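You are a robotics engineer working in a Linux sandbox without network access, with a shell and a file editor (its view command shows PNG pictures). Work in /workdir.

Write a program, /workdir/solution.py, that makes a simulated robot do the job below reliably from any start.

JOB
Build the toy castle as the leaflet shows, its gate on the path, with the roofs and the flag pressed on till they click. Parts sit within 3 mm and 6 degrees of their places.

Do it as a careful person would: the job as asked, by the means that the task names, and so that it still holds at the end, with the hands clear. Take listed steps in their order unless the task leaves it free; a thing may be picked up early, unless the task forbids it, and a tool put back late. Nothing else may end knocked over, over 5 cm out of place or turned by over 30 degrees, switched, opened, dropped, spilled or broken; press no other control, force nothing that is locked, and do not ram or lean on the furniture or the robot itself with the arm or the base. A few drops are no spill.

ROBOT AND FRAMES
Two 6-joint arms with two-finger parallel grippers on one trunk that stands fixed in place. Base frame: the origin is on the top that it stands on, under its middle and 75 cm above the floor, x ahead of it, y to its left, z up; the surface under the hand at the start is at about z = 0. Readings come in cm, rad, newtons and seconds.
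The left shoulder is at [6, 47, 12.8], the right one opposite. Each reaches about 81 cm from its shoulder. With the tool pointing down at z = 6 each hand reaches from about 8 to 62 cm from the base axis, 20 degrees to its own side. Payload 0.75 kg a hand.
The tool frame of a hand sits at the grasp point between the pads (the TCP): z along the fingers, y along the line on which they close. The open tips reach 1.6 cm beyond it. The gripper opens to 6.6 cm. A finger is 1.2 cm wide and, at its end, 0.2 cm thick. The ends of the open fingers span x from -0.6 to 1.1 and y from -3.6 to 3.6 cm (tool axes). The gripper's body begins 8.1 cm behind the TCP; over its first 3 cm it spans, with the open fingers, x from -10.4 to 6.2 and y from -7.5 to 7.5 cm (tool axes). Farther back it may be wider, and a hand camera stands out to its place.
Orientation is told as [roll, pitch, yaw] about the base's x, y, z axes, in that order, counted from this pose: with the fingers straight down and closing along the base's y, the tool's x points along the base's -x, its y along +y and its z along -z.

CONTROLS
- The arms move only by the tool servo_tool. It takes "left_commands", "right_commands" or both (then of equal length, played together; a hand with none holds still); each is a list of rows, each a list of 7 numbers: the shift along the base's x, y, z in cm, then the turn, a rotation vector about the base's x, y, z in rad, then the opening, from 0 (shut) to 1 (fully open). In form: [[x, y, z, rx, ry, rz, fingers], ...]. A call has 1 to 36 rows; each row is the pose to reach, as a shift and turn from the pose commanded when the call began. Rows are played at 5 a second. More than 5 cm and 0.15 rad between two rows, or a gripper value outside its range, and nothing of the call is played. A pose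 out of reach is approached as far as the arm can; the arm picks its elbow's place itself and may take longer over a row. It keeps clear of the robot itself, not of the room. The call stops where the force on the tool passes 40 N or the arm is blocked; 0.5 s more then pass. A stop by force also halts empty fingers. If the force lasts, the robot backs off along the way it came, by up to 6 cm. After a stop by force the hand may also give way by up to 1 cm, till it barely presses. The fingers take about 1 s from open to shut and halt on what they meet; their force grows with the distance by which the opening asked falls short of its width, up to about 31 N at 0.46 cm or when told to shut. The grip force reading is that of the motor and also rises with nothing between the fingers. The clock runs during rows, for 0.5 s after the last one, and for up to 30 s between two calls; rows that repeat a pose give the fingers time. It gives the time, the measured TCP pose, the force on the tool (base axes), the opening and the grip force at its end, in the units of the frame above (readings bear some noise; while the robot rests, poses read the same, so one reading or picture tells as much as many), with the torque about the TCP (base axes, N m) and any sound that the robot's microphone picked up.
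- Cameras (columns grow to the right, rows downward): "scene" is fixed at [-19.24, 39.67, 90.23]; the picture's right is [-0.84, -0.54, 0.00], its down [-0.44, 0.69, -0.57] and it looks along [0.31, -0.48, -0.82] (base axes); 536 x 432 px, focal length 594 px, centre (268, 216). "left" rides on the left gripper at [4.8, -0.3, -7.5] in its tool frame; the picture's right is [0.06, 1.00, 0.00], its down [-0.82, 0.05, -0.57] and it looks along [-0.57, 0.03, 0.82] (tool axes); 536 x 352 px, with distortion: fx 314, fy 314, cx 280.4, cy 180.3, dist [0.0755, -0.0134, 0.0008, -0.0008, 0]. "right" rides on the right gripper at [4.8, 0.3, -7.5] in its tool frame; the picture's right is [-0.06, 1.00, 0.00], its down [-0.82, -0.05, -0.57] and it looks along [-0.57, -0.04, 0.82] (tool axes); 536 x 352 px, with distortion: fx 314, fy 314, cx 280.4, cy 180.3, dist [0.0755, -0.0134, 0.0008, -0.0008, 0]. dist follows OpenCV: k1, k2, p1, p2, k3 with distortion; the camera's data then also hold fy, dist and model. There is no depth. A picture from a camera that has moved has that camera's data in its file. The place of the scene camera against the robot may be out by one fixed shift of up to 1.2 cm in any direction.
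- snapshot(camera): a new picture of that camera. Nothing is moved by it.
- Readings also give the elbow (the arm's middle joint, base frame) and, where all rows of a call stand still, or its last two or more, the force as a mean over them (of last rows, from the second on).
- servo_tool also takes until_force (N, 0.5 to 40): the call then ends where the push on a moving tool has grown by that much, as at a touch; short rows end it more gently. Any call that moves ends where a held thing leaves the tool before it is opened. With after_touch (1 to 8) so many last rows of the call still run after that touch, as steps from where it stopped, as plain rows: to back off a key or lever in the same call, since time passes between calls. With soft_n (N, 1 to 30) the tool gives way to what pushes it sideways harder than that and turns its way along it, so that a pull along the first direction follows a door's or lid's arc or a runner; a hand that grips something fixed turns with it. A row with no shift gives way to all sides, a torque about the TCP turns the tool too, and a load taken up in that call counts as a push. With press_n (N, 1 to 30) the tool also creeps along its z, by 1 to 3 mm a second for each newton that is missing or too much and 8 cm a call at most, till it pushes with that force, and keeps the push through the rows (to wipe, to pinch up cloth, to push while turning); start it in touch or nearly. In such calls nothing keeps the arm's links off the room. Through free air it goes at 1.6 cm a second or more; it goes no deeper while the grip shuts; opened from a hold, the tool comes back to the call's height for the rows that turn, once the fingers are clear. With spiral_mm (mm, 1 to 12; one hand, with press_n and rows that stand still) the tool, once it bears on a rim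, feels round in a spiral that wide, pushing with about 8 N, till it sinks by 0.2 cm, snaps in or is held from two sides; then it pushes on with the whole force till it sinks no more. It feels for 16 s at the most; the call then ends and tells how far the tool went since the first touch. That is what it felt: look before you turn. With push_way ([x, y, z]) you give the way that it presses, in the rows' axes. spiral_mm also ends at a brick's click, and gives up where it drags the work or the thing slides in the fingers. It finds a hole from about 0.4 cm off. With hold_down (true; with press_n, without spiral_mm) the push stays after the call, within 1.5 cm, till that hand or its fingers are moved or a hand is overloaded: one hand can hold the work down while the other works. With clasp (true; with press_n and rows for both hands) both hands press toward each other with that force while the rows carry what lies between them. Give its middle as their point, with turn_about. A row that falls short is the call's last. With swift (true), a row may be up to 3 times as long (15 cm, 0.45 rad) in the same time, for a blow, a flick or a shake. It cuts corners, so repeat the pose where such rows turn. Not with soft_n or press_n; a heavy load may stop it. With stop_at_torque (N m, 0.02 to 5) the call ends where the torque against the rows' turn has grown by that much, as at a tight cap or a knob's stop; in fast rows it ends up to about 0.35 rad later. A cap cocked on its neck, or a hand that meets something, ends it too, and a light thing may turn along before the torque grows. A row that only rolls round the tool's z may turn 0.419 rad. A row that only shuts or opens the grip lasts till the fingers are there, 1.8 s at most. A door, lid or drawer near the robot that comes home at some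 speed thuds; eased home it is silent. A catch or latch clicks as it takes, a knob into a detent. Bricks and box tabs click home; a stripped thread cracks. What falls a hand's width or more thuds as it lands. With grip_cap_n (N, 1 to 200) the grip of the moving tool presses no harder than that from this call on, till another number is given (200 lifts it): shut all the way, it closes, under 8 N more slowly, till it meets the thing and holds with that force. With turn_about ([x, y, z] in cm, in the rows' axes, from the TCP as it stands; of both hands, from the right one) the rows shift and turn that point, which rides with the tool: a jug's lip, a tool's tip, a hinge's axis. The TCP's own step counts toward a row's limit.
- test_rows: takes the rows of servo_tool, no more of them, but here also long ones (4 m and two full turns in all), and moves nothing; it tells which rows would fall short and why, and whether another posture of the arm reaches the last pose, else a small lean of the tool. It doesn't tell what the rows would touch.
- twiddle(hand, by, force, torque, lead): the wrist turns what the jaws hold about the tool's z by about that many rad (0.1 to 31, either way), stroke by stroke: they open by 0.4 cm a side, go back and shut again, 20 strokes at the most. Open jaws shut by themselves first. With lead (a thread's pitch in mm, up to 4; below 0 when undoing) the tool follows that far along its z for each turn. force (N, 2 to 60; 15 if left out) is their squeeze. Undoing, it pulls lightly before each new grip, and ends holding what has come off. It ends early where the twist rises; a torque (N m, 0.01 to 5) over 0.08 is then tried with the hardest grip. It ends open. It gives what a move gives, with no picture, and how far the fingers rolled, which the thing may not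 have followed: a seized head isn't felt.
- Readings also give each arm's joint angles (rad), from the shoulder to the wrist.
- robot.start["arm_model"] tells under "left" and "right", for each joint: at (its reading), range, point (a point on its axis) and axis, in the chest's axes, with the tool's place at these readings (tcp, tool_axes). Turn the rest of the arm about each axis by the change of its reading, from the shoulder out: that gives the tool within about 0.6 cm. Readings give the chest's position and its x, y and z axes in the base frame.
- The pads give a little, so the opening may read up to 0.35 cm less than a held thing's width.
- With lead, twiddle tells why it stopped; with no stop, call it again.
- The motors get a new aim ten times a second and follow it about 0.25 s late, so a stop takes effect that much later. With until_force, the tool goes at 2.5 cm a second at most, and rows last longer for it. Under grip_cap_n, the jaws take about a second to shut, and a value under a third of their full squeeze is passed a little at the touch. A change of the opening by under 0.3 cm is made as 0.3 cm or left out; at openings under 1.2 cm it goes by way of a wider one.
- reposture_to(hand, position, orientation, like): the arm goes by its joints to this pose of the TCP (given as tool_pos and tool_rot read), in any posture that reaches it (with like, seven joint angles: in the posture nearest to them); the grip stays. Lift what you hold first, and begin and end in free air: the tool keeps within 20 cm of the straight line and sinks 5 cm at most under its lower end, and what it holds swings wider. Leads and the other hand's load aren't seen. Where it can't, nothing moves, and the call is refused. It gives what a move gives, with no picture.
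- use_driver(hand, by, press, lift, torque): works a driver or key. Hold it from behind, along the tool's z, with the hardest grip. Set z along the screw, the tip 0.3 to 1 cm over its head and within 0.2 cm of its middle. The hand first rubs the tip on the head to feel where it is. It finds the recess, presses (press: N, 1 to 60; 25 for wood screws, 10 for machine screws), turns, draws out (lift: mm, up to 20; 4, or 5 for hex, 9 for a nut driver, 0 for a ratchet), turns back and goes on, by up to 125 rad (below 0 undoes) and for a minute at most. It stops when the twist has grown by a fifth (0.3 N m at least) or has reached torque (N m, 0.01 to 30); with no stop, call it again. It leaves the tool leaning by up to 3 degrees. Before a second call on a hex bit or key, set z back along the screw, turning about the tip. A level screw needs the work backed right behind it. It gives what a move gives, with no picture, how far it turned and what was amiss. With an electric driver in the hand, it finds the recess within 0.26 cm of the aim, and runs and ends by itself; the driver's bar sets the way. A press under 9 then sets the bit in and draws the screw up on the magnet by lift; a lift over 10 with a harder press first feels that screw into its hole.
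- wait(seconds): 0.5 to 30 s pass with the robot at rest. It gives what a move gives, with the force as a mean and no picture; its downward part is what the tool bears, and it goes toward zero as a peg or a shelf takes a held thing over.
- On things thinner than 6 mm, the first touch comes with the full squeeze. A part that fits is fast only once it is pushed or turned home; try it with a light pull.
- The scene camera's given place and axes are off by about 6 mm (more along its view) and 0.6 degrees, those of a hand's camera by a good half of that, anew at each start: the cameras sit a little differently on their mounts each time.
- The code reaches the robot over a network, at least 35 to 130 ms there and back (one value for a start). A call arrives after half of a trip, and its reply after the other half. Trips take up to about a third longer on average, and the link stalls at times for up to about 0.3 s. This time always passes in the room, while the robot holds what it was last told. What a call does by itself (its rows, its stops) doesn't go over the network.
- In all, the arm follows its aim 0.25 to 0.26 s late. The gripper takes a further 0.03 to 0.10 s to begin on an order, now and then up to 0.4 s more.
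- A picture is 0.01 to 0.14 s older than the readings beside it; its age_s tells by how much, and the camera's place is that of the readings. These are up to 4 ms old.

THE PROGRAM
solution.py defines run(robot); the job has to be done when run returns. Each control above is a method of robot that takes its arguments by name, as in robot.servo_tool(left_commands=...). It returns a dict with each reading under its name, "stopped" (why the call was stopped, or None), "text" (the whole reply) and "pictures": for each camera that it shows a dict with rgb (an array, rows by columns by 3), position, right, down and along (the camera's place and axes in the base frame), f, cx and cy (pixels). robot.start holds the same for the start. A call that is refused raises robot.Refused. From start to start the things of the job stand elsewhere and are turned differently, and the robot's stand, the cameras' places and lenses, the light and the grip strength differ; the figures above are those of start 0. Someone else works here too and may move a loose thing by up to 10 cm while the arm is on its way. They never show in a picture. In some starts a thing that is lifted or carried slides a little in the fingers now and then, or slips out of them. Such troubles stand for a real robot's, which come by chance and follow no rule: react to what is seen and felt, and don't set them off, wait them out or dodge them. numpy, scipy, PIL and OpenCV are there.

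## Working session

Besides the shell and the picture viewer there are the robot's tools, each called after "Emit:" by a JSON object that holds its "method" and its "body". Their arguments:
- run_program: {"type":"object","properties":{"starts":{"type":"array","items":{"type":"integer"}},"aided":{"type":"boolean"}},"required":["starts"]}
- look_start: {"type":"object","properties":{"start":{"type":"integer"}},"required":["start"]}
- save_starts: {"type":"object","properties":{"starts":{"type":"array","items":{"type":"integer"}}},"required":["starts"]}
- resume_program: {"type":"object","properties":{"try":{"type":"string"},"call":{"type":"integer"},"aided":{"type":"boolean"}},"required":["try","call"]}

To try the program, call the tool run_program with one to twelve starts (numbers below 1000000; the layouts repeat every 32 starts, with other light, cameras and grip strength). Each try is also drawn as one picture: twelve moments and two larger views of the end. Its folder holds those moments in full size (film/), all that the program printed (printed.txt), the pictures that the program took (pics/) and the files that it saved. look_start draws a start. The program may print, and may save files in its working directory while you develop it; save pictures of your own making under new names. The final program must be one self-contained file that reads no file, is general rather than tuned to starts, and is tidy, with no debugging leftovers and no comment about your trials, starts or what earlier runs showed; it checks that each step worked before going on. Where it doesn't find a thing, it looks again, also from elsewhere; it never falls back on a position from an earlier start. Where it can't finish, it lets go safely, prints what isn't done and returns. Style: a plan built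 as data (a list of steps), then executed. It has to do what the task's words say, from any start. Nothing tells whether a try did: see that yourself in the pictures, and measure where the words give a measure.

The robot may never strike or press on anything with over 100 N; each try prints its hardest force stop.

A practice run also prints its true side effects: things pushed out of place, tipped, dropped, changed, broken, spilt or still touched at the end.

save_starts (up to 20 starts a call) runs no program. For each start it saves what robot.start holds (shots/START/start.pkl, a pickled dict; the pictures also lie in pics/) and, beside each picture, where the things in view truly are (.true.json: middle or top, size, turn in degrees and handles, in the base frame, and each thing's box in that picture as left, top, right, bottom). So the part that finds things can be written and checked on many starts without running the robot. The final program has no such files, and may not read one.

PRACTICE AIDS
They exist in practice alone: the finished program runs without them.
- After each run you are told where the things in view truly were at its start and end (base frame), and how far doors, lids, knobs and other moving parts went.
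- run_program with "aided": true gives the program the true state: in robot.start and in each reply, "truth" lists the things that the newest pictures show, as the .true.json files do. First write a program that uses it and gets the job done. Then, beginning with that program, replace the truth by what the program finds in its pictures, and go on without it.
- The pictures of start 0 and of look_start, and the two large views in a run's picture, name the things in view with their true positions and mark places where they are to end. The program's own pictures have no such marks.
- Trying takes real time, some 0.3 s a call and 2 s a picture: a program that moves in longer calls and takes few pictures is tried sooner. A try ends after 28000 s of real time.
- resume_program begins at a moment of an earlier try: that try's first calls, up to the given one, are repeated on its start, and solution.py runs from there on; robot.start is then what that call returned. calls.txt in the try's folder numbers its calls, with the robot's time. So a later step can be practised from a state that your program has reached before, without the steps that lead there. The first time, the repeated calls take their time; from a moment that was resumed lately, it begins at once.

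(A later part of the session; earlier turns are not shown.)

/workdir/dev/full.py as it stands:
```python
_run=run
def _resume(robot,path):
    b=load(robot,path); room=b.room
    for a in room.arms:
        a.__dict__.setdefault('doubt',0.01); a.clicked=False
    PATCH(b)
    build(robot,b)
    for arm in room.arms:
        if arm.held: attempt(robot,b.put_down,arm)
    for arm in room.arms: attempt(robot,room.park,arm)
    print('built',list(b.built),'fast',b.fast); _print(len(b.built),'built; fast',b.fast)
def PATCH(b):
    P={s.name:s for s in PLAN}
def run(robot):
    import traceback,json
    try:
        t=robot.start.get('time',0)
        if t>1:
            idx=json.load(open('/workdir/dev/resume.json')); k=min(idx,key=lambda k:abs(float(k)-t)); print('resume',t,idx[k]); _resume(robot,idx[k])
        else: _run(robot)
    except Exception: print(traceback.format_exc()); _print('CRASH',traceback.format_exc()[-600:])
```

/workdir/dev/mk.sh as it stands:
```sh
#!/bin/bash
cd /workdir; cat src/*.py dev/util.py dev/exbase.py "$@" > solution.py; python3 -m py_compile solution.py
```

```bash
cd /workdir && cat src/00_head.py src/10_geometry.py src/20_shapes.py
```

```text
"""Builds the toy castle of the leaflet with a two-armed robot.

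Lengths are in cm and angles in rad. A pose is a 4 x 4 matrix.
"""
import itertools
from contextlib import contextmanager, suppress
from dataclasses import dataclass, field
from functools import cached_property

import cv2
import numpy as np
from scipy.linalg import block_diag
from scipy.optimize import least_squares
from scipy.sparse.csgraph import dijkstra
from scipy.spatial import ConvexHull, cKDTree
from scipy.spatial.transform import Rotation

cv2.setNumThreads(1)
PI = np.pi
DEG = PI / 180
X, Y, Z = np.eye(3)


# ---------------------------------------------------------------- poses

def unit(v):
    v = np.asarray(v, float)
    return v / (np.linalg.norm(v, axis=-1, keepdims=True) + 1e-12)


def cross(a, b):
    a, b = np.asarray(a, float), np.asarray(b, float)
    return a[..., [1, 2, 0]] * b[..., [2, 0, 1]] - a[..., [2, 0, 1]] * b[..., [1, 2, 0]]


def wrap(angle, period=2 * PI):
    return (angle + period / 2) % period - period / 2


def pose(position=(0, 0, 0), turn=(0, 0, 0)):
    """The pose with this position and rotation vector."""
    T = np.eye(4)
    T[:3, :3] = cv2.Rodrigues(np.array(turn, float))[0]
    T[:3, 3] = position
    return T


def frame(position, x, y, z):
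    T = np.eye(4)
    T[:3] = np.column_stack([x, y, z, position])
    return T


def squared(T):
    """The pose with its axes made exactly square."""
    u, _, v = np.linalg.svd(T[:3, :3])
    return frame(T[:3, 3], *(u @ v).T)


def placed(x=0.0, y=0.0, z=0.0, yaw=0.0):
    return pose((x, y, z), (0, 0, yaw))


def inv(T):
    out = np.eye(4)
    out[:3, :3] = T[:3, :3].T
    out[:3, 3] = -T[:3, :3].T @ T[:3, 3]
    return out


def apply(T, points):
    return np.asarray(points, float) @ T[:3, :3].T + T[:3, 3]


def rotvec(R):
    sine = np.array([R[2, 1] - R[1, 2], R[0, 2] - R[2, 0], R[1, 0] - R[0, 1]]) / 2
    cosine = (R[0, 0] + R[1, 1] + R[2, 2] - 1) / 2
    if cosine < -0.9:
        return Rotation.from_matrix(R[:3, :3]).as_rotvec()
    length = np.sqrt(sine @ sine) + 1e-15
    return sine * np.arctan2(length, cosine) / length


def twist(T):
    """Position and rotation vector of a pose, as six numbers."""
    return np.concatenate([T[:3, 3], rotvec(T)])


def untwist(six):
    return pose(six[:3], six[3:])


def shifted(T, by):
    out = T.copy()
    out[..., :3, 3] += by
    return out


def toward(A, B, spacing, angle):
    """The poses along the straight way from A to B, no farther apart than told."""
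    turn, shift = rotvec(inv(A) @ B), B[:3, 3] - A[:3, 3]
    count = 1 + int(max(np.linalg.norm(shift) / spacing, np.linalg.norm(turn) / angle))
    return [shifted(A @ pose(turn=turn * k / count), shift * k / count) for k in range(1, count + 1)]


def gap(A, B):
    """Distance and angle between two poses."""
    six = twist(inv(A) @ B)
    return np.linalg.norm(six[:3]), np.linalg.norm(six[3:])


def yaw_of(T):
    return np.arctan2(T[1, 0], T[0, 0])


def skew(v):
    return np.array([[0, -v[2], v[1]], [v[2], 0, -v[0]], [-v[1], v[0], 0]])


def adjoint(T):
    """Carries a small motion, told in the frame T, over to the frame in which T is told."""
    out = np.zeros((6, 6))
    out[:3, :3] = out[3:, 3:] = T[:3, :3]
    out[:3, 3:] = skew(T[:3, 3]) @ T[:3, :3]
    return out


class Node:
    """A frame that rides on another one, or stands in the room."""

    def __init__(self, local, parent=None):
        self.local, self.parent = local, parent

    @property
    def pose(self):
        return self.local if self.parent is None else self.parent.pose @ self.local

    def put(self, T, parent=None):
        self.local, self.parent = T if parent is None else inv(parent.pose) @ T, parent

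    def lineage(self):
        return [self] + ([] if self.parent is None else self.parent.lineage())


# ---------------------------------------------------------------- solids

def box(x0, x1, y0, y1, z0, z1):
    return np.array(list(itertools.product((x0, x1), (y0, y1), (z0, z1))), float)


def prism(outline, z0, z1):
    return np.array([(x, y, z) for x, y in outline for z in (z0, z1)], float)


def plate(outline, y0, y1):
    return np.array([(x, y, z) for x, z in outline for y in (y0, y1)], float)


def ring(radius, z, sides, start=0.0):
    angles = start + np.arange(sides) * 2 * PI / sides
    return np.column_stack([radius * np.cos(angles), radius * np.sin(angles), np.full(sides, z)])


def hexagon(half_width, z, start=0.0):
    return ring(half_width / np.cos(PI / 6), z, 6, start)


def planes_of(corners):
    """The faces of the convex hull, as rows (a, b, c, d) with ax + by + cz + d < 0 inside."""
    faces = []
    for face in ConvexHull(corners).equations:
        if not any(np.abs(face - other).max() < 1e-5 for other in faces):
            faces.append(face)
    return np.array(faces)


def clipped(corners, normal, limit):
    """The part of a convex solid with normal . p <= limit."""
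    height = corners @ np.asarray(normal, float) - limit
    kept = [p for p, h in zip(corners, height) if h <= 1e-9]
    for i, j in itertools.combinations(range(len(corners)), 2):
        if height[i] * height[j] < -1e-12:
            kept.append(corners[i] + (corners[j] - corners[i]) * height[i] / (height[i] - height[j]))
    kept = np.unique(np.round(kept, 9), axis=0)
    return kept[ConvexHull(kept).vertices]


class Solid:
    """A union of convex pieces, each given by its corners."""

    def __init__(self, pieces):
        self.pieces = [np.asarray(piece, float) for piece in pieces]
        self.faces = [planes_of(piece) for piece in self.pieces]
        self.planes = np.vstack(self.faces)
        self.first = np.cumsum([0] + [len(f) for f in self.faces[:-1]])
        self.corners = np.vstack(self.pieces)
        self.low, self.high = self.corners.min(0), self.corners.max(0)
        self.middle = (self.low + self.high) / 2
        self.radius = np.linalg.norm(self.corners - self.middle, axis=1).max()

    def distance(self, points):
        """A lower bound of each point's distance, negative inside."""
        height = points @ self.planes[:, :3].T + self.planes[:, 3]
        return np.maximum.reduceat(height, self.first, axis=1).min(axis=1)

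    def hides(self, eye, points, grown=-0.015):
        """Tells for each point whether the solid, grown by so much, lies between it and the eye."""
        hidden = np.zeros(len(points), bool)
        rays = points - eye
        along = np.clip(rays @ (self.middle - eye) / (rays ** 2).sum(1), 0, 1)
        near = np.linalg.norm(eye + along[:, None] * rays - self.middle, axis=1) < self.radius + 0.3
        if near.any():
            slope = rays[near] @ self.planes[:, :3].T
            slope[np.abs(slope) < 1e-9] = 1e-9
            t = (grown - self.planes[:, :3] @ eye - self.planes[:, 3]) / slope
            enter = np.maximum.reduceat(np.where(slope < 0, t, 0.0), self.first, axis=1)
            leave = np.minimum.reduceat(np.where(slope > 0, t, 1.0), self.first, axis=1)
            hidden[near] = (np.maximum(enter, 0) < np.minimum(leave, 1)).any(axis=1)
        return hidden

    def creases(self, spacing):
        """Points along the outer edges: rows of position, direction and the two faces' normals."""
        rows = []
        for piece, faces in zip(self.pieces, self.faces):
            on = np.abs(piece @ faces[:, :3].T + faces[:, 3]) < 1e-5
            for i, j in itertools.combinations(range(len(faces)), 2):
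                ends = piece[on[:, i] & on[:, j]]
                if len(ends) >= 2:
                    way = unit(cross(faces[i, :3], faces[j, :3]))
                    a, b = ends[np.argmin(ends @ way)], ends[np.argmax(ends @ way)]
                    rows += [np.r_[p, way, faces[i, :3], faces[j, :3]] for p in along_line(a, b, spacing)]
        rows = np.array(rows)
        point, way, one, other = np.split(rows, 4, axis=1)
        beside = [0.01 * one - 0.01 * cross(one, way), 0.01 * other + 0.01 * cross(other, way),
                  0.01 * (one + other)]
        beside += [0.01 * one + 0.01 * cross(one, way), 0.01 * other - 0.01 * cross(other, way)]
        free = np.all([self.distance(point + step) > 0 for step in beside], axis=0)
        return rows[free]

    def skin(self, spacing):
        """Points spread over the surface, for telling collisions."""
        points = [self.corners]
        for piece in self.pieces:
            for a, b, c in piece[ConvexHull(piece).simplices]:
                n = int(np.ceil(max(np.linalg.norm(a - b), np.linalg.norm(b - c), np.linalg.norm(c - a)) / spacing))
                i, j = np.triu_indices(n + 1)
                points.append(a + np.outer(i, b - a) / n + np.outer(n - j, c - a) / n)
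        points = np.vstack(points)
        points = points[self.distance(points) > -0.01]
        return points[np.sort(np.unique(np.round(points / (0.7 * spacing)), axis=0, return_index=True)[1])]


class Cloud:
    """Points on a moving solid that are to stay so much farther from things than is asked."""

    def __init__(self, points, extra=0.0):
        self.points, self.extra = points, extra
        self.middle = (points.min(0) + points.max(0)) / 2
        self.radius = np.linalg.norm(points - self.middle, axis=1).max()


def along_line(a, b, spacing):
    length = np.linalg.norm(b - a)
    if length < 0.21:
        return np.zeros((0, 3))
    n = max(1, int(round(length / spacing)))
    return a + np.outer((np.arange(n) + 0.5) / n, b - a)


# ---------------------------------------------------------------- the toy's parts
# Each part has its origin in the middle of its foot and z up, as it stands in the castle.

class Shape:
    """What a kind of thing looks like: its solid and points along the edges that a camera sees."""

    def __init__(self, colour, pieces, painted=(), spacing=0.25, bulk=None, hides=True):
        self.colour, self.spacing, self.hides = colour, spacing, hides
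        self.solid = Solid(pieces)
        self.bulk = Solid(bulk or [self.solid.corners[ConvexHull(self.solid.corners).vertices]])
        rows = self.solid.creases(spacing)
        twins = [j for i, j in cKDTree(rows[:, :3]).query_pairs(0.75 * spacing)
                 if abs(rows[i, 3:6] @ rows[j, 3:6]) > 0.999
                 and np.linalg.norm(cross(rows[i, :3] - rows[j, :3], rows[i, 3:6])) < 0.01]
        rows = np.delete(rows, twins, axis=0)
        self.painted = np.zeros(len(rows), bool)
        for outline, normal in painted:
            for a, b in zip(outline, np.roll(outline, 1, axis=0)):
                points = along_line(a, b, spacing)
                rows = np.vstack([rows] + [np.r_[p, unit(b - a), normal, normal] for p in points])
        self.painted = np.arange(len(rows)) >= len(self.painted)
        self.points, self.ways, self.one, self.other = np.split(rows, 4, axis=1)
        self.rounded = ((self.one * self.other).sum(1) > 0.9) & ~self.painted

    @cached_property
    def cloud(self):
        return Cloud(self.bulk.skin(0.8))

    @cached_property
    def body(self):
        """Points spread through the solid."""
        random, pieces = np.random.default_rng(0), self.solid.pieces
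        areas = np.array([ConvexHull(piece).area for piece in pieces])
        return np.array([random.dirichlet(np.full(len(pieces[k]), 2 / len(pieces[k]))) @ pieces[k]
                         for k in random.choice(len(pieces), 60, p=areas / areas.sum())])

    def halo(self, eye, by):
        """Points that lie by so much outside the outline as it is seen from the eye."""
        rays = self.points - eye
        which = np.flatnonzero((rays * self.one).sum(1) * (rays * self.other).sum(1) < 0)
        which = which[::1 + len(which) // 150]
        out = unit(cross(rays[which], self.ways[which]))
        out *= np.sign((out * (self.one + self.other)[which]).sum(1, keepdims=True))
        points = self.points[which] + by * out
        points = points[~self.solid.hides(eye, 3 * points - 2 * eye, min(by / 2, 0.25))]
        return points[::1 + len(points) // 70]


def tower_shape(height, windows, half=2.2, groove=0.35, depth=0.6, mouth=0.05, foot=0.2, inset=0.02, ww=0.345, wh=1.12, wp=0.45):
    """A hexagonal tower; its two grooves lie 30 degrees to either side of x."""
    body = np.vstack([hexagon(half, foot), hexagon(half, height)])
    sides = []
    for angle in (-PI / 6, PI / 6):
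        out, across = placed(yaw=angle)[:3, :2].T
        sides.append([[(out, half - depth)]] + [
            [(-s * across, -groove), (out - s * across, half - groove - mouth)] for s in (-1, 1)])
    pieces = [np.vstack([hexagon(half - inset, 0), hexagon(half - inset, foot)])]
    for a, b in ((0, 0), (0, 2), (1, 0), (1, 1), (2, 1), (2, 2)):
        piece = body
        for normal, limit in sides[0][a] + sides[1][b]:
            piece = clipped(piece, normal, limit)
        pieces.append(piece)
    painted = []
    for angle, sill in itertools.product(np.arange(90, 271, 60) * DEG, windows):
        outline = [(half, y, sill + z) for y, z in ((-ww, 0), (ww, 0), (ww, wh), (0, wh + wp), (-ww, wh))]
        painted.append((apply(placed(yaw=angle), outline), placed(yaw=angle)[:3, 0]))
    return Shape("grey", pieces, painted)


def base_shape(span=13.0, rim=3.2, socket=2.275, top=1.33, floor=0.5, pw=1.5, p0=-6.8, p1=-0.8, pz=0.06):
    """The green plate; the path leaves it toward -y."""
    middles = ring(span / np.sqrt(3), 0, 3, PI / 2)
    outline = np.vstack([hexagon(rim, 0, PI / 2) + middle for middle in middles])[:, :2]
    outline = outline[ConvexHull(outline).vertices]
    pieces = [prism(outline, 0, top), prism(outline, 0, floor)]
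    for middle in middles:
        pieces[0] = clipped(pieces[0], unit(middle), np.linalg.norm(middle) - 1.2 * socket)
        corner = clipped(prism(outline, 0, top), -unit(middle), -3.0)
        pieces += [clipped(corner, -out, -out @ middle - socket) for out in ring(1, 0, 6)]
    path = np.array([(-pw, p0, top), (pw, p0, top), (pw, p1, top), (-pw, p1, top)])
    return Shape("green", pieces, [(path + (0, 0, pz), (0, 0, 1))], spacing=0.35, hides=False)


PATH = Solid([box(-1.5, 1.5, -6.8, -0.8, 1.3, 1.4)])


def wall_shape(half=4.8, thick=0.3, body=4.5, top=5.3, merlon=0.485, pitch=1.7):
    pieces = [box(-half, half, -thick, thick, 0, body)]
    pieces += [box(k * pitch - merlon, k * pitch + merlon, -thick, thick, 0, top) for k in range(-2, 3)]
    return Shape("tan", pieces)


def gate_shape(half=4.8, thick=0.3, body=4.5, top=5.3, m0=2.915, m1=3.885, wide=2.5, deep=0.8, high=5.8,
               slot=1.75, gap=0.21, arch=1.3, spring=2.62):
    pieces = []
    for s in (-1, 1):
        pieces += [box(s * wide, s * half, -thick, thick, 0, body), box(s * m0, s * m1, -thick, thick, 0, top),
                   box(s * slot, s * wide, -deep, deep, 0, high), box(s * arch, s * wide, -deep, -gap, 0, high),
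                   box(s * arch, s * wide, gap, deep, 0, high)]
        angles = np.linspace(0, PI, 7)
        bow = np.column_stack([arch * np.cos(angles), spring + arch * np.sin(angles)])
        pieces += [plate([a, b, (a[0], high), (b[0], high)], s * gap, s * deep) for a, b in zip(bow, bow[1:])]
    bulk = [box(-half, half, -thick, thick, 0, top), box(-wide, wide, -deep, deep, 0, high)]
    return Shape("tan", pieces, bulk=bulk)


def portcullis_shape():
    """Of its grille, one row of holes tells which end is which."""
    holes = [(np.array([(x + dx, s * 0.15, 1.8 + dz) for dx, dz in ((-0.24, -0.26), (0.24, -0.26), (0.24, 0.26), (-0.24, 0.26))]),
              s * Y) for x in (-1.05, -0.35, 0.35, 1.05) for s in (-1, 1)]
    return Shape("black", [box(-1.7, 1.7, -0.15, 0.15, 0, 7.4)], holes, spacing=0.15)


def roof_shape(colour, half=2.6, skirt=0.9, top=4.9, crown=0.01, pin=0.0, pin_top=4.9):
    pieces = [np.vstack([hexagon(half, 0), hexagon(half, skirt), hexagon(crown, top)])]
    if pin:
        pieces.append(np.vstack([ring(pin, top, 16), ring(pin, pin_top, 16)]))
    return Shape(colour, pieces)


def flag_shape(cup=0.64, cup_top=1.1, neck=1.45, pole=0.24, high=5.2, f0=3.1, f1=5.03, reach=2.93, tip=4.03, thick=0.04):
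    """The pennant points along x."""
    pieces = [np.vstack([ring(cup, 0, 16), ring(cup, cup_top, 16), ring(pole, neck, 16)]),
              np.vstack([ring(pole, neck, 16), ring(pole, high, 16), ring(0.08, high + 0.2, 16)]),
              plate([(0, f0), (reach, tip), (0, f1)], -thick, thick)]
    return Shape("yellow", pieces, spacing=0.15, bulk=pieces)


def board_shape():
    """The stand in which the walls and the portcullis wait."""
    pieces = [box(-10.1, 10.1, -7.5, 7.5, 0, 0.9)]
    for s in (-1, 1):
        pieces += [box(x - 0.75, x + 0.75, y + s * 0.36, y + s * 1.1, 0.9, 2.2) for x in (-7.55, -0.25) for y in (-5, 0, 5)]
        pieces.append(box(4.75, 8.25, 4 + s * 0.21, 4 + s * 0.97, 0.9, 2.3))
    return Shape("brown", pieces, spacing=0.35, bulk=pieces + [box(5.65, 6.15, -4.4, -3.9, 0.9, 1.7)], hides=False)


def leaflet_shape():
    """The sheet leans back from the front edge of its foot; it faces -y."""
    sheet = np.array([(x, y + more, z) for x in (-21, 21) for y, z in ((-9.65, 0), (4.5, 26.7)) for more in (0, 0.3)])
    return Shape("grey", [sheet], spacing=1.0, bulk=[np.vstack([sheet, box(-21, 21, -9.65, 9.65, 0, 0.3)])])
```

```bash
cd /workdir && dev/mk.sh dev/full.py && cat src/30_chain.py src/35_body.py src/40_arm.py
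```

```text
# ---------------------------------------------------------------- an arm's joints

def spin(axis, angle, reach=0.0):
    """Poses that turn about y or z by these angles and then go so far along the new z."""
    T = np.zeros(np.shape(angle) + (4, 4))
    T[..., range(4), range(4)] = 1
    i, j = {"y": (2, 0), "z": (0, 1)}[axis]
    T[..., i, i] = T[..., j, j] = np.cos(angle)
    T[..., j, i], T[..., i, j] = np.sin(angle), -np.sin(angle)
    T[..., :3, 3] = reach * T[..., :3, 2]
    return T


class Chain:
    """Waist, shoulder, elbow, forearm roll, wrist pitch and wrist roll, as the motors read them."""

    def __init__(self, start, side):
        model = start["arm_model"][side]
        points = np.array(model["point"])
        upper, fore = points[3] - points[1], points[5] - points[3]
        self.root = squared(frame(start["chest position"], *start["chest axes"])) @ pose(points[1])
        self.upper, self.fore = np.linalg.norm(upper), np.linalg.norm(fore)
        self.hand = np.linalg.norm(model["tcp"] - points[5])
        self.bend = np.arctan2(upper[:2] @ unit(fore[:2]), upper[2]) - model["at"][1]
        self.inward = 1 if side == "right" else -1
        self.signs = np.array([self.inward, 1, 1, self.inward, 1, self.inward])

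    def links(self, q):
        """The frames at the shoulder, the elbow, the wrist (before and after its pitch) and the tool."""
        shoulder = self.root @ spin("z", q[..., 0])
        elbow = shoulder @ spin("y", q[..., 1] + self.bend, self.upper)
        wrist = elbow @ spin("y", q[..., 2] - self.bend, self.fore) @ spin("z", q[..., 3])
        hand = wrist @ spin("y", q[..., 4])
        return shoulder, elbow, wrist, hand, hand @ spin("z", q[..., 5], self.hand)

    def tool(self, q):
        return self.links(q)[-1]

    def joints(self, T):
        """The joint angles for these poses of the tool; not a number where it is out of reach."""
        T = inv(self.root) @ T
        x, y, z = np.moveaxis(T[..., :3, 3] - self.hand * T[..., :3, 2], -1, 0)
        cos = (x * x + y * y + z * z - self.upper ** 2 - self.fore ** 2) / (2 * self.upper * self.fore)
        elbow = np.arccos(np.where(np.abs(cos) < 1, cos, np.nan))
        lift = np.arctan2(np.hypot(x, y), z) - np.arctan2(self.fore * np.sin(elbow), self.upper + self.fore * cos)
        waist = np.arctan2(y, x)
        R = np.swapaxes(spin("z", waist) @ spin("y", lift + elbow), -1, -2) @ T
        return np.stack([waist, lift - self.bend, elbow + self.bend, np.arctan2(R[..., 1, 2], R[..., 0, 2]),
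                         np.arccos(np.clip(R[..., 2, 2], -1, 1)), np.arctan2(R[..., 2, 1], -R[..., 2, 0])], axis=-1)

    def jacobian(self, q):
        """How the tool moves, in its own axes, with each joint."""
        shoulder, elbow, wrist, hand, tool = inv(self.tool(q)) @ np.array(self.links(q))
        axes = np.array([shoulder[:3, 2], shoulder[:3, 1], elbow[:3, 1], wrist[:3, 2], wrist[:3, 1], tool[:3, 2]])
        points = np.array([shoulder, shoulder, elbow, wrist, wrist, tool])[:, :3, 3]
        return np.hstack([cross(points, axes), axes]).T

    def room(self, q):
        """How far the joint that is nearest to a limit still has to go; below 0 beyond it."""
        own = q * self.signs
        out = self.upper * np.sin(q[..., 1] + self.bend) + self.fore * np.sin(q[..., 1] + q[..., 2])
        room = np.minimum((own - JOINTS_LOW).min(axis=-1), (JOINTS_HIGH - own).min(axis=-1))
        bracket = 10.4 * -np.cos(q[..., 5]) + 2.6 * np.abs(np.sin(q[..., 5]))
        bracket = 6.0 * np.sin(q[..., 4]) + np.maximum(bracket, 0) * np.minimum(np.cos(q[..., 4]), 0) - 4.2
        bracket = np.where(q[..., 4] > PI / 2, bracket / 10, 1.0)
        return np.nan_to_num(np.min([room, (out - WRIST_NEAREST) / 25, bracket], axis=0), nan=-1.0)


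JOINTS_LOW = np.array([-1.3, -1.7, 0.55, -2.6, 0.25, -3.0])
JOINTS_HIGH = np.array([1.32, 1.17, 2.9, 2.6, 2.13, 3.0])
WRIST_NEAREST = 14.5


# ---------------------------------------------------------------- the robot's body

PAD = np.array([0.25, 0.0, 0.0])


def finger_shape(sign):
    """A finger with its inner face at y = 0, from sections of (z, half width, inner y, outer y)."""
    cuts = [box(PAD[0] - half, PAD[0] + half, sign * inner, sign * outer, z, z) for z, half, inner, outer in (
        (1.63, 0.52, 0.05, 0.27), (-2.4, 1.55, 0.35, 1.8), (-4.3, 2.5, 0.5, 2.5), (-5.6, 2.75, 0.55, 2.6),
        (-7.0, 2.0, 0.5, 2.5))]
    return Solid([np.vstack(pair) for pair in zip(cuts, cuts[1:])])


FINGERS = {sign: finger_shape(sign) for sign in (-1, 1)}
HAND = Solid([box(-2.3, 2.7, -7.5, 7.5, -9.8, -7.0), box(-4.3, 2.7, -2.4, 2.4, -16.0, -9.0),
              box(-10.4, -4.0, -2.6, 2.6, -14.0, -8.1), box(3.7, 6.2, -1.4, 1.4, -8.8, -6.3),
              prism(ring(3.8, 0, 8)[:, :2], -23.0, -13.0)])
FOREARM = Solid([prism(ring(3.8, 0, 8)[:, :2], -33.0, 2.0)])
UPPER_ARM = Solid([prism(ring(5.5, 0, 8)[:, :2], -32.0, 3.0)])
TURRET = Solid([prism(ring(radius, 0, 12)[:, :2], -12.8, top) for radius, top in ((6.5, 3.0), (7.6, -4.8), (11.0, -11.6))])
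FINGER_CLOUDS = [(sign, Cloud(Solid([piece]).skin(spacing), extra)) for sign in (-1, 1)
                 for piece, spacing, extra in zip(FINGERS[sign].pieces, (0.45, 0.9, 1.2, 1.2), (0, 0.2, 0.3, 0.4))]
HAND_CLOUDS = [Cloud(Solid([piece]).skin(1.8), 0.8) for piece in HAND.pieces]
FOREARM_CLOUD = Cloud(FOREARM.skin(4.0), 1.5)


def gripper(width):
    """The solids of a hand with their poses in the tool's frame."""
    return [(FINGERS[sign], pose((0, sign * width / 2, 0))) for sign in (-1, 1)] + [(HAND, np.eye(4))]


def hand_clouds(tools, widths):
    fingers = {sign: shifted(tools, tools[:, :3, 1] * np.reshape(widths, (-1, 1)) * sign / 2) for sign in (-1, 1)}
    return [(cloud, fingers[sign]) for sign, cloud in FINGER_CLOUDS] + [(cloud, tools) for cloud in HAND_CLOUDS]


def clearance(movers, obstacles, enough):
    """For each of the poses that the moving clouds take, how far they are from the obstacles, up to enough."""
    middles = np.array([poses[:, :3, :3] @ cloud.middle + poses[:, :3, 3] for cloud, poses in movers])
    reach = np.array([[cloud.radius + cloud.extra + enough] for cloud, _ in movers])
    least = np.full(middles.shape[1], float(enough))
    for solid, T in obstacles:
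        back = inv(T)
        near = solid.distance(apply(back, middles.reshape(-1, 3))).reshape(middles.shape[:2]) < reach
        for k in np.flatnonzero(near.any(axis=1)):
            cloud, poses = movers[k]
            which = near[k] & (least > -0.3)
            if which.any():
                there = back @ poses[which]
                points = cloud.points @ np.swapaxes(there[:, :3, :3], 1, 2) + there[:, None, :3, 3]
                apart = solid.distance(points.reshape(-1, 3)).reshape(len(there), -1).min(axis=1)
                least[which] = np.minimum(least[which], apart - cloud.extra)
    return least


# ---------------------------------------------------------------- an arm

TOOL_DOWN = np.diag([-1.0, 1.0, -1.0])
WIDEST = 6.6


class Trouble(Exception):
    """A step did not go as planned."""


class Arm:
    """Moves one arm and knows where its hand truly is."""

    def __init__(self, robot, side):
        self.robot, self.side = robot, side
        self.chain = Chain(robot.start, side)
        self.offsets = np.zeros(6)
        self.opening, self.held, self.white = 1.0, None, None
        self.clicked, self.free_push, self.halt, self.held_width = False, None, None, 0.0
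        self.note(robot.start)
        self.mount = inv(self.chain.tool(self.q)) @ camera_pose(robot.start["pictures"][side])
        self.eye, self.lens = self.mount, Lens(robot.start["pictures"][side])
        self.aim, self.doubt = self.idle_aim(), 0.01

    # -- where it is

    def note(self, reply):
        """Takes in the readings of a reply."""
        self.reply = reply
        self.width = reply[f"{self.side}_width"]
        self.clicked = self.clicked or any(sound in str(reply.get("heard")) for sound in ("snap", "click"))
        if extra(reply): print("   reply", self.side, reply["time"], extra(reply))  #DEV
        turn = Rotation.from_euler("xyz", reply[f"{self.side}_tool_rot"]).as_matrix() @ TOOL_DOWN
        read = frame(reply[f"{self.side}_tool_pos"], *turn.T)
        q = np.delete(reply[f"{self.side}_joint angles"], 2) * self.chain.signs
        weights = np.array([0.1] * 3 + [1.0] * 3)
        rows = np.vstack([self.chain.jacobian(q) * weights[:, None], np.eye(6)])
        off = np.r_[twist(inv(self.chain.tool(q)) @ read) * weights, np.zeros(6)]
        self.stand(q + np.linalg.lstsq(rows, off, rcond=None)[0])

    def stand(self, q):
        self.q, self.hand = q, Node(self.tool(q))
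        if self.held:
            self.held.parent = self.hand

    def tool(self, q):
        return self.chain.tool(q + self.offsets)

    def joints(self, T):
        return self.chain.joints(T) - self.offsets

    def solids(self, q=None):
        """The arm's solids with their poses, as it stands or at these joint angles."""
        shoulder, elbow, wrist, _, tool = self.chain.links((self.q if q is None else q) + self.offsets)
        return [(TURRET, shoulder), (UPPER_ARM, elbow), (FOREARM, wrist)] + [
            (solid, tool @ T) for solid, T in gripper(self.width)]

    def softness(self):
        """How readily the tool yields to a push from below, against what it does at half reach."""
        lever = np.linalg.norm(self.hand.pose[:2, 3] - self.chain.root[:2, 3])
        return np.clip(lever / 45, 0.55, 1.1) ** 2

    def push(self):
        """The upward force on the tool that would explain the shoulder's torque, friction included."""
        shoulder = self.chain.links(self.q)[0]
        lever = self.chain.tool(self.q)[:3, 3] - shoulder[:3, 3]
        torque = cross(lever, self.reply[f"{self.side}_wrist_force"]) + 100 * np.array(self.reply[f"{self.side}_moment"])
        return torque @ shoulder[:3, 1] / (cross(lever, Z) @ shoulder[:3, 1])

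    # -- moving

    def lag(self, q, way):
        """How far the command has to lead each joint against weight and friction when it goes that way."""
        shoulder, elbow, wrist, _, tool = self.chain.links(q)
        weight = apply(tool, (-1, 0, -11))
        lever = [cross(weight - T[:3, 3], (0, 0, -1)) @ T[:3, axis] for T, axis in (
            (shoulder, 2), (shoulder, 1), (elbow, 1), (wrist, 2), (wrist, 1), (tool, 2))]
        friction = np.array([3.2, 8 + 0.2 * abs(lever[1]), 7.5, 2.0, 2.5, 3.3])
        return (friction * way - np.array([0, 0.52, 0.12, 1.0, 0.4, 0]) * lever) / 1000

    def idle_aim(self):
        """The aim at which the arm stays where it is and presses on nothing."""
        return self.chain.tool(self.q + self.lag(self.q, 0))

    def send(self, aims):
        """Plays these commanded poses; tells whether all of them were played."""
        aims = [T for A, B in zip([self.aim, *aims], aims) for T in toward(A, B, 4.9, 0.148)]
        for first in range(0, len(aims), 36):
            part = aims[first:first + 36]
            rows = [[*(T[:3, 3] - self.aim[:3, 3]), *rotvec(T[:3, :3] @ self.aim[:3, :3].T), self.opening]
                    for T in part]
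            self.note(self.robot.servo_tool(**{f"{self.side}_commands": np.round(rows, 5).tolist()}))
            self.aim = part[-1]
            self.halt = self.reply["stopped"] or next((key for key in self.reply if "out of reach" in key), None)
            if self.halt:
                self.aim, self.doubt = self.idle_aim(), 1.0
                return False
        return True

    def learn_aim(self, goal):
        """Corrects what is believed about the robot's aim by where a move through free air has ended."""
        gain = self.doubt / (self.doubt + 0.1)
        self.aim = shifted(self.aim, gain * (self.chain.tool(self.q) - self.chain.tool(goal))[:3, 3])
        self.doubt = (1 - gain) * self.doubt + 0.001

    def expect(self, done):
        if not done:
            raise Trouble(f"the {self.side} arm was stopped: {self.halt}")

    def follow(self, path, stride=4.0):
        """Goes through these joint angles, by at most so many cm a row."""
        aims, at, last, self.free_push = [], self.q, self.chain.joints(self.aim), None
        if not np.abs(last - at).max() < 0.3:
            last = at
        for q in path:
            ahead = q + self.lag(q, np.clip((q - at) / 0.0015, -1, 1))
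            for count in itertools.count(1):
                poses = self.chain.tool(np.linspace(last, ahead, count + 1))
                if (np.max([gap(A, B) for A, B in zip(poses, poses[1:])], axis=0) < (stride, 0.14)).all():
                    break
            aims, at, last = aims + list(poses[1:]), q, ahead
        return self.send(aims + aims[-1:])

    def slide(self, T, stride=1.5):
        """Goes straight to a pose."""
        path = self.joints(np.array(toward(self.hand.pose, T, 2.0, 0.1)))
        if self.chain.room(path).min() < -0.04:
            raise Trouble("the way is out of reach")
        self.expect(self.follow(path, stride))

    def steer(self, T, point, step, way=-Z, askew=0.011):
        """Moves the aim a step that way, and sideways by as much as this point of the tool is beside its path.

        The path leads to its place at the pose T. The tool is turned only if it stands more askew than told.
        """
        here = self.hand.pose
        turn = rotvec(T[:3, :3] @ here[:3, :3].T)
        aim = pose(turn=0.7 * np.clip(turn, -0.05, 0.05) * (np.linalg.norm(turn) > askew)) @ self.aim
        off = apply(T, point) - apply(here, point)
        off = np.clip(off - (off @ way) * way, -0.5, 0.5) + step * way
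        self.expect(self.send([shifted(aim, apply(self.aim, point) + off - apply(aim, point))]))

    def short_of(self, T, point, way=-Z):
        """How far this point of the tool still has to go that way to its place at the pose, and how far aside it is."""
        off = apply(T, point) - apply(self.hand.pose, point)
        return off @ way, np.linalg.norm(off - (off @ way) * way)

    def advance(self, T, point, stride, way=-Z, within=np.inf, firm=8.0):
        """Goes step by step that way to a pose while this point of the tool is kept on its path.

        It lingers while the point is farther aside than within. It tells whether it got there;
        it ends early where the hand has stopped and pushes so firmly.
        """
        behind, lingered, soft = 0.0, 0, self.softness() if way[2] < -0.7 else 1.0
        for _ in range(150):
            left, aside = self.short_of(T, point, way)
            pressing = behind > soft * (1.3 + firm / 15) or (
                behind > 0.35 * soft and self.push() > max(self.free_push or 0, 3) + firm)
            lingered = lingered + 1 if aside > within and lingered < 3 and (behind < 0.3 or pressing or left < 0.06) else 0
            if (left < 0.06 or pressing) and not lingered or self.clicked:
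                break
            step = min(stride * min(0.3 + soft, 1), max(0.6 * left, 0.1 * soft + behind / 3)) + min(behind / 4, 0.1 * soft)
            step = 0.02 * soft if lingered else min(step, 0.3 * soft) if behind > 0.6 * soft else step
            self.steer(T, point, step, way, 0.025 if within < 0.15 else 0.011)
            gone = left - self.short_of(T, point, way)[0]
            behind = max(0.0, behind + step - gone)
            if gone > 0.06 and self.push() < (np.inf if self.free_push is None else self.free_push + 3):
                self.free_push = max(self.push(), self.free_push or 0)
            TRACE(self, T, point, behind)  #DEV
        return left < 0.06

    def press(self, point, most=30.0):
        """Presses straight down, step by step harder, until there is a click or the hand gives way."""
        start = self.hand.pose
        for _ in range(25):
            lifted, aside = self.short_of(start, point)
            if self.clicked or self.push() > most or -lifted > 0.5 or aside > 0.45:
                break
            self.steer(start, point, 0.19 * self.softness(), askew=0.06)
            PRESS(self, start, point)  #DEV
        return self.clicked

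    def lost_hold(self):
        return self.held is not None and self.width < max(0.5 * self.held_width, self.held_width - 1.0)

    def jaws(self, width):
        self.opening = float(np.clip(width / WIDEST, 0, 1))
        self.send([self.aim] * 3)

    def look(self, screens):
        """A new picture of the hand's camera."""
        picture = self.robot.snapshot(camera=self.side)["pictures"][self.side]
        q = self.chain.joints(camera_pose(picture) @ inv(self.mount))
        if np.abs(q - self.q).max() < 0.05:
            self.stand(q)
        return View(picture, self, screens + self.solids()[:2])
```

```bash
cd /workdir && cat src/60_room.py src/65_parts.py
```

```text
# ---------------------------------------------------------------- moving about the room

TABLE = Solid([box(-80, 120, -120, 120, -50, 0)])
POLE = Solid([np.vstack([ring(5.5, 0, 12), ring(5.5, 100, 12) - (15, 0, 0)])])
MARGIN = 2.0
LEVERS = np.array([45.0, 45.0, 35.0, 20.0, 22.0, 9.0])
GAZE = np.array([-0.42, 0.0, 0.907])


def backed(tools, by):
    return tools @ pose((0, 0, -by))


def tilted(yaw, lean=0.0, toward=0.0):
    """The tool pointing down, turned by yaw, its wrist then leant toward that bearing."""
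    return pose(turn=lean * np.array([-np.sin(toward), np.cos(toward), 0])) @ placed(yaw=yaw) @ spin("y", PI)


class Room:
    """The arms and the things, and ways between them."""

    def __init__(self, robot):
        self.robot = robot
        self.arms = [Arm(robot, side) for side in ("left", "right")]
        self.things, self.unseen = [], []
        self.random = np.random.default_rng(0)
        self.bound(59.0, -57.0, 54.0)

    def bound(self, far, right, left):
        """Sets the table's edges. Walls stand at the far and the right one, and another table at the left."""
        self.edges = (far, right, left)
        self.walls = [(Solid([corners]), np.eye(4)) for corners in (
            box(far, 200, -200, 200, -50, 200), box(-200, 200, -200, right, -50, 200), box(-200, 200, left + 16, 200, -50, 200))]

    def floor(self, step):
        """A grid of points over the table."""
        far, right, left = self.edges
        return np.stack(np.broadcast_arrays(np.arange(far - 80, far, step)[:, None], np.arange(right, left, step), 0.0), axis=-1)

    def usable_floor(self, points):
        """Tells for points of the table whether a part may lie there and be reached."""
        far, right, left = self.edges
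        x, y = points[..., 0], points[..., 1]
        shoulder = np.min([np.linalg.norm(points[..., :2] - arm.chain.root[:2, 3], axis=-1) for arm in self.arms], axis=0)
        return ((11.5 < shoulder) & (shoulder < 66) & (np.hypot(x, y) > 6) & (max(far - 78, -8) < x) & (x < far - 2)
                & (right + 2 < y) & (y < left - 1.5))

    def all_of(self, kind):
        return [thing for thing in self.things if thing.kind is kind]

    def but(self, thing):
        return [other for other in self.things if other is not thing]

    def forget(self, thing):
        """Strikes a thing, and what rides on it, off the list of those whose places are known."""
        self.things = [other for other in self.things if thing not in other.lineage()]

    def other(self, arm):
        return self.arms[arm is self.arms[0]]

    def obstacles(self, arm, but=(), alone=False):
        """What this arm must not touch; alone, the other arm is taken to have made way."""
        things = [t for t in self.things if t is not arm.held and t not in but]
        others = self.other(arm).solids()
        return ([(TABLE, np.eye(4)), (POLE, np.eye(4))] + arm.solids()[:1] + others[:1 if alone else None]
                + [(t.shape.bulk, t.pose) for t in things] + self.walls + self.unseen)

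    def clear(self, arm, q, obstacles, enough=MARGIN, widths=None):
        """How far the arm is from the obstacles at each of these joint angles.

        It is taken as it is now, with what it holds, or else bare with its fingers at these widths.
        """
        _, _, wrists, _, tools = arm.chain.links(q + arm.offsets)
        movers = hand_clouds(tools, arm.width if widths is None else widths) + [(FOREARM_CLOUD, wrists)]
        if arm.held and widths is None:
            movers.append((arm.held.shape.cloud, tools @ arm.held.local))
        return clearance(movers, obstacles, enough)

    def usable(self, arm, poses, obstacles, margin=MARGIN):
        """The joint angles for these poses of the tool, and which of them are in reach and free."""
        q = arm.joints(poses)
        good = arm.chain.room(q) > 0.03
        if good.any():
            good[good] = self.clear(arm, q[good], obstacles, margin) >= margin
        return q, good

    def route(self, arm, goal):
        """Joint angles that lead freely to the goal, or None."""
        obstacles = self.obstacles(arm)
        ends = np.array([arm.q, goal])
        tips = arm.tool(ends)[:, :3, 3]
        at_ends = self.clear(arm, ends, obstacles) - 0.15
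        least_room = min(0.0, arm.chain.room(ends).min() - 0.01)

        def free(a, b):
            q = np.linspace(a, b, 2 + int(np.abs(a - b) @ LEVERS / 2.5))
            if arm.chain.room(q).min() < least_room:
                return False
            away = np.linalg.norm(arm.tool(q)[:, None, :3, 3] - tips, axis=2)
            need = np.minimum(MARGIN, (at_ends + 0.2 * away).min(axis=1))
            return (self.clear(arm, q, obstacles) >= need).all()

        if free(*ends):
            return [goal]
        raised = [end + up * np.array([0, -1, fold, 0, 0.5, 0]) for end in ends
                  for up, fold in ((0.12, 0), (0.3, 0.3), (0.55, 0.5), (0.8, 0.9))]
        mixed = ends[0] + self.random.uniform(-0.1, 1.1, (60, 6)) * (ends[1] - ends[0])
        mixed += self.random.normal((0, -0.4, 0.15, 0, 0, 0), (0.15, 0.3, 0.3, 0.2, 0.3, 0.3), (60, 6))
        drawn = arm.joints(np.array([shifted(backed(T, back), up * Z) for T in arm.tool(ends)
                                     for back, up in ((0, 4), (0, 9), (4, 0), (9, 0))]))
        stops = np.vstack([raised, drawn, mixed])
        stops[:, 4] = np.clip(stops[:, 4], 0.3, 2.0)
        stops = stops[arm.chain.room(stops) > 0]
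        stops = np.vstack([ends, stops[self.clear(arm, stops, obstacles) >= MARGIN]])
        lengths = np.linalg.norm((stops[:, None] - stops) * LEVERS, axis=2) + 3
        lengths[0, 1] = lengths[1, 0] = np.inf
        checked = set()
        for _ in range(300):
            distance, before = dijkstra(lengths, indices=0, return_predecessors=True)
            if not np.isfinite(distance[1]):
                break
            way = [1]
            while way[0] != 0:
                way.insert(0, before[way[0]])
            for i, j in zip(way, way[1:]):
                if (i, j) not in checked and not free(stops[i], stops[j]):
                    lengths[i, j] = lengths[j, i] = np.inf
                    break
                checked.add((i, j))
            else:
                return list(stops[way[1:]])
        return None

    def travel(self, arm, goal):
        """Takes the arm to these joint angles; the other arm makes way if it has to."""
        other = self.other(arm)
        if arm.chain.room(goal) < -0.04:
            raise Trouble(f"a pose is out of the {arm.side} arm's reach")
        path = self.route(arm, goal) if self.clear(arm, goal[None], other.solids())[0] >= MARGIN else None
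        if path is None:
            if not other.held:
                self.park(other)
            path = self.route(arm, goal)
        if path is None:
            raise Trouble(f"no free way for the {arm.side} arm")
        arm.expect(arm.follow(path))
        arm.learn_aim(goal)

    def park(self, arm):
        """Folds the arm up at its own side."""
        goal = np.array([0.15 * arm.chain.inward, -0.55, 1.75, 0, 1.6, 0])
        if np.abs(arm.q - goal).max() > 0.1:
            path = self.route(arm, goal)
            if path is None or not arm.follow(path):
                raise Trouble(f"the {arm.side} arm cannot make way")

    def look(self, arm):
        return arm.look(self.other(arm).solids() + [(POLE, np.eye(4))])

    def gazes(self, arm, points, near, far, most_lean, count):
        """Poses of the tool, drawn by lot, from which the camera has one of these points in plain view."""
        poses = []
        for point in self.random.choice(np.reshape(points, (-1, 3)), count):
            yaw, lean, toward, distance = self.random.uniform((-PI, 0, -PI, near), (PI, most_lean, PI, far))
            T = tilted(yaw, lean, toward)
            poses.append(shifted(T, point - apply(T, arm.eye[:3, 3] + distance * GAZE)))
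        return np.array(poses)

    def best_gazes(self, arm, poses, things, loose, wanted, count=40):
        """Joint angles for some of these poses; first those from which a look at the things leaves the least doubt.

        loose holds the weights with which nodes are known so far; the rows of wanted tell how
        what is to be measured changes when they move.
        """
        q, good = self.usable(arm, poses, self.obstacles(arm), MARGIN + 0.7)
        valid, screens = arm.lens.past_fingers(arm.eye, arm.width), self.other(arm).solids()
        ranked = []
        for k in np.flatnonzero(good)[:count]:
            sight = Sight(arm, Node(poses[k]), valid, screens)
            weight = block_diag(*loose.values(), trust(0.15, 0.006))
            for thing in things:
                which = sight.visible(thing.shape, thing.pose, solids_of(self.things, thing))
                points, _, normals, _ = sight.edges(thing.shape, thing.pose, which)
                rows = sight.slopes(thing, points, normals, [*loose, sight.hand]) if len(which) else weight[:0]
                weight = weight + rows.T @ rows / 2
            doubt = np.sqrt(np.trace(wanted @ np.linalg.inv(weight)[:-6, :-6] @ wanted.T)) * (1 + np.abs(q[k] - arm.q).max() / 12)
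            ranked.append((doubt, k))
        return [q[k] for _, k in sorted(ranked)]

    def widest_gaze(self, points, wishes, near, far, arms=None):
        """The arm and the joint angles from which the most is seen of these points, or None."""
        best = (0.0, None)
        for arm in (arm for arm in arms or self.arms if not arm.held):
            other = self.other(arm)
            poses = self.gazes(arm, self.random.choice(points, 100, p=wishes / wishes.sum()), near, far, 0.7, 500)
            q, good = self.usable(arm, poses, self.obstacles(arm, alone=not other.held), MARGIN + 0.5)
            valid = arm.lens.past_fingers(arm.eye, arm.width)
            screens = [(t.shape.bulk, t.pose) for t in self.things] + [(POLE, np.eye(4))] + other.solids()[:None if other.held else 1]
            for k in np.flatnonzero(good & (np.abs(q[:, 3]) < 1.3))[:40]:
                sight = Sight(arm, Node(poses[k]), valid, arm.solids(q[k])[:2])
                gain = wishes @ sight.coverage(points, screens, 1.2 * far) / (1 + np.abs(q[k] - arm.q).max() / 15)
                best = max(best, (gain, (arm, q[k])), key=lambda entry: entry[0])
        return best[1]

    def telling_postures(self, arm, point, near, far, count):
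        """Postures that look at a point in ways that tell the most about the arm's errors, in a short order."""
        poses = self.gazes(arm, point, near, far, 0.75, 500)
        q, good = self.usable(arm, poses, self.obstacles(arm, alone=True), 3.5)
        q = q[good & (poses[:, 2, :3] @ GAZE < -0.7) & (np.abs(q[:, 3]) < 1.2)]
        effects = [np.hstack([arm.chain.jacobian(one), adjoint(arm.eye)]) for one in q]
        gains = np.array([effect.T @ STANCE @ effect for effect in effects])
        known, chosen = np.diag(1 / np.square(JOINT_SPREAD + EYE_SPREAD)), []
        for _ in range(min(count, len(q))):
            best = int(np.argmax(np.linalg.slogdet(known + gains)[1]))
            known, gains[best] = known + gains[best], 0
            chosen.append(q[best])
        order = [arm.q]
        while chosen:
            order.append(chosen.pop(int(np.argmin([np.abs(one - order[-1]).max() for one in chosen]))))
        return order[1:]


# ---------------------------------------------------------------- kinds of parts and their grips

TIP = 1.6


@dataclass
class Pinch:
    """Two opposite spots of a part; depths tell how far the fingertips may reach past them."""
    point: tuple
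    axis: np.ndarray
    width: float
    cost: float = 0.0
    depths: tuple = (0.8,)


class Grips:
    """The poses of the tool, in a part's frame, in which the fingers hold it."""

    def __init__(self, shape, pinches):
        rows = []
        for pinch in pinches:
            down = -Z if abs(pinch.axis[2]) < 0.9 else Y
            for angle, flip, depth in itertools.product(np.arange(0, 360, 15) * DEG, (-1, 1), pinch.depths):
                y, z = flip * pinch.axis, pose(turn=angle * pinch.axis)[:3, :3] @ down
                tool = frame(pinch.point, cross(y, z), y, z) @ pose((-PAD[0], 0, depth - TIP))
                rows.append((tool, pinch.width, pinch.cost + pinch.depths[0] - depth, PAD + (TIP - depth) * Z))
        tools, widths, costs, spots = map(np.array, zip(*rows))
        free = np.all([clearance(hand_clouds(backed(tools, by), widths + more), [(shape.bulk, np.eye(4))], 0.1) > 0.03
                       for by, more in ((0, 0.7), (0.8, 1.4), (1.8, 1.4), (3.0, 1.4))], axis=0)
        self.tools, self.widths, self.costs, self.spots = tools[free], widths[free], costs[free], spots[free]

    def span(self, which, askew=0.0):
        """How far the fingers are opened for these grips when the hand stands so much askew."""
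        return np.minimum(self.widths[which] + 1.7 + 3.5 * askew, WIDEST)


def turns(count):
    return [placed(yaw=2 * PI * k / count) for k in range(count)]


class Kind:
    """A kind of thing.

    It is the same in each of its twin turns about z, and looks nearly the same in alike turns, or
    when turned over. It can rest with each of downs pointing down. Fingers that close on it
    turn it square to them from an angle of up to play.
    """

    def __init__(self, name, shape, twins=1, alike=1, over=False, downs=(-Z,), pinches=(), play=0.8):
        self.name, self.shape, self.downs, self.pinches, self.play = name, shape, downs, pinches, play
        self.twins = turns(twins)
        flip = turned_about(np.eye(4), shape.solid.high[2] / 2 * Z, PI * X)
        self.alike = [T @ F for F in [np.eye(4), flip][:1 + over] for T in turns(alike)]

    @cached_property
    def grips(self):
        return Grips(self.shape, self.pinches)

    @cached_property
    def rests(self):
        """For each way of resting, the poses that look different, with the middle over the origin."""
        rests = []
        for down in self.downs:
            T = pose(turn=unit(cross(down, -Z) + 1e-9 * X) * np.arccos(-unit(down)[2]))
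            T = shifted(T, -np.r_[apply(T, self.shape.solid.middle)[:2], apply(T, self.shape.solid.corners)[:, 2].min()])
            count = sum(abs((T @ A @ B @ inv(T))[2, 2] - 1) < 1e-6 for A in self.alike for B in self.twins)
            rests.append([turn @ T for turn in turns(30)[:30 // count]])
        return rests


def tower_kind(name, height, windows):
    return Kind(name, tower_shape(height, windows), alike=6, over=True, downs=(-Z, Y), play=0.4, pinches=[
        Pinch((0, 0, z), axis, 4.4, cost + 0.3 * (abs(axis[1]) < 0.9))
        for axis in ring(1, 0, 6, PI / 6)[:3] for z, cost in ((height - 1.6, 0.0), (2.2, 1.0))])


def roof_kind(name, shape):
    return Kind(name, shape, twins=6, downs=(-Z, unit((0, 4.0, 2.5))), play=0.4, pinches=[
        Pinch(aside * cross(axis, Z) + height * Z, axis, 5.2, 2 * abs(aside), depths) for axis in ring(1, 0, 6, PI / 6)[:3]
        for aside, height, depths in ((0, 0.5, (0.3, 0.1)), (-0.9, 0.65, (0.1,)), (0.9, 0.65, (0.1,)))])


BASE, BOARD = Kind("base", base_shape(), alike=3), Kind("board", board_shape(), alike=2)
LEAFLET = Kind("leaflet", leaflet_shape())
TALL_TOWER, SHORT_TOWER = tower_kind("tall tower", 10.4, [4.3, 7.35]), tower_kind("short tower", 7.8, [4.3])
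WALL = Kind("wall", wall_shape(), twins=2, over=True, downs=(Y, -Z), pinches=[
    *(Pinch((x, 0, 3.7), Y, 0.6, 0.15 * abs(x)) for x in (-3.8, -1.7, 0, 1.7, 3.8)),
    *(Pinch((x, 0, 2.65), Z, 5.3, 0.5, (0.8, 0.15)) for x in (-3.4, 0, 3.4))])
GATE = Kind("gate", gate_shape(), twins=2, downs=(-Z, Y, Z), pinches=[
    *(Pinch((x, 0, 4.8), Y, 1.6, 0.15 * abs(x)) for x in (-1.7, 0, 1.7)),
    *(Pinch((x, 0, 3.5), Y, 0.6, 1.0, (0.5,)) for x in (-4.0, 4.0)),
    *(Pinch((x, 0, 2.9), Z, 5.8, 0.5, (0.6,)) for x in (-1.9, 1.9)),
    Pinch((0, 0, 4.8), Z, 2.0, 1.5, (0.6,))])
PORTCULLIS = Kind("portcullis", portcullis_shape(), twins=2, over=True, downs=(Y,), pinches=[
    *(Pinch((0, 0, z), Y, 0.3, cost, (0.6,)) for z, cost in ((6.6, 0.0), (3.6, 1.0))),
    *(Pinch((0, 0, z), X, 3.4, 1.0, (0.6, 0.05)) for z in (6.6, 2.5))])
DARK_ROOF = roof_kind("dark roof", roof_shape("dark", top=4.9, crown=0.09))
RED_ROOF = roof_kind("red roof", roof_shape("red", top=4.2, crown=0.56, pin=0.21))
FLAG = Kind("flag", flag_shape(), downs=((0.08, 1, 0.05), (0.08, -1, 0.05), -Z), pinches=[
    *(Pinch((0, 0, 0.6), axis, 1.3, 0.2, (0.5, 0.3)) for axis in (X, Y)),
    *(Pinch((0, 0, 2.2), axis, 0.48, 0.0, (0.5, 0.25)) for axis in (X, Y)),
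    Pinch((0, 0, 4.4), Y, 0.48, 1.0, (0.5,))])
SLOTS = {WALL: [placed(-3.9, y, 0.9) for y in (-5.0, 0.0, 5.0)], PORTCULLIS: [placed(6.5, 4.0, 0.9)]}
```

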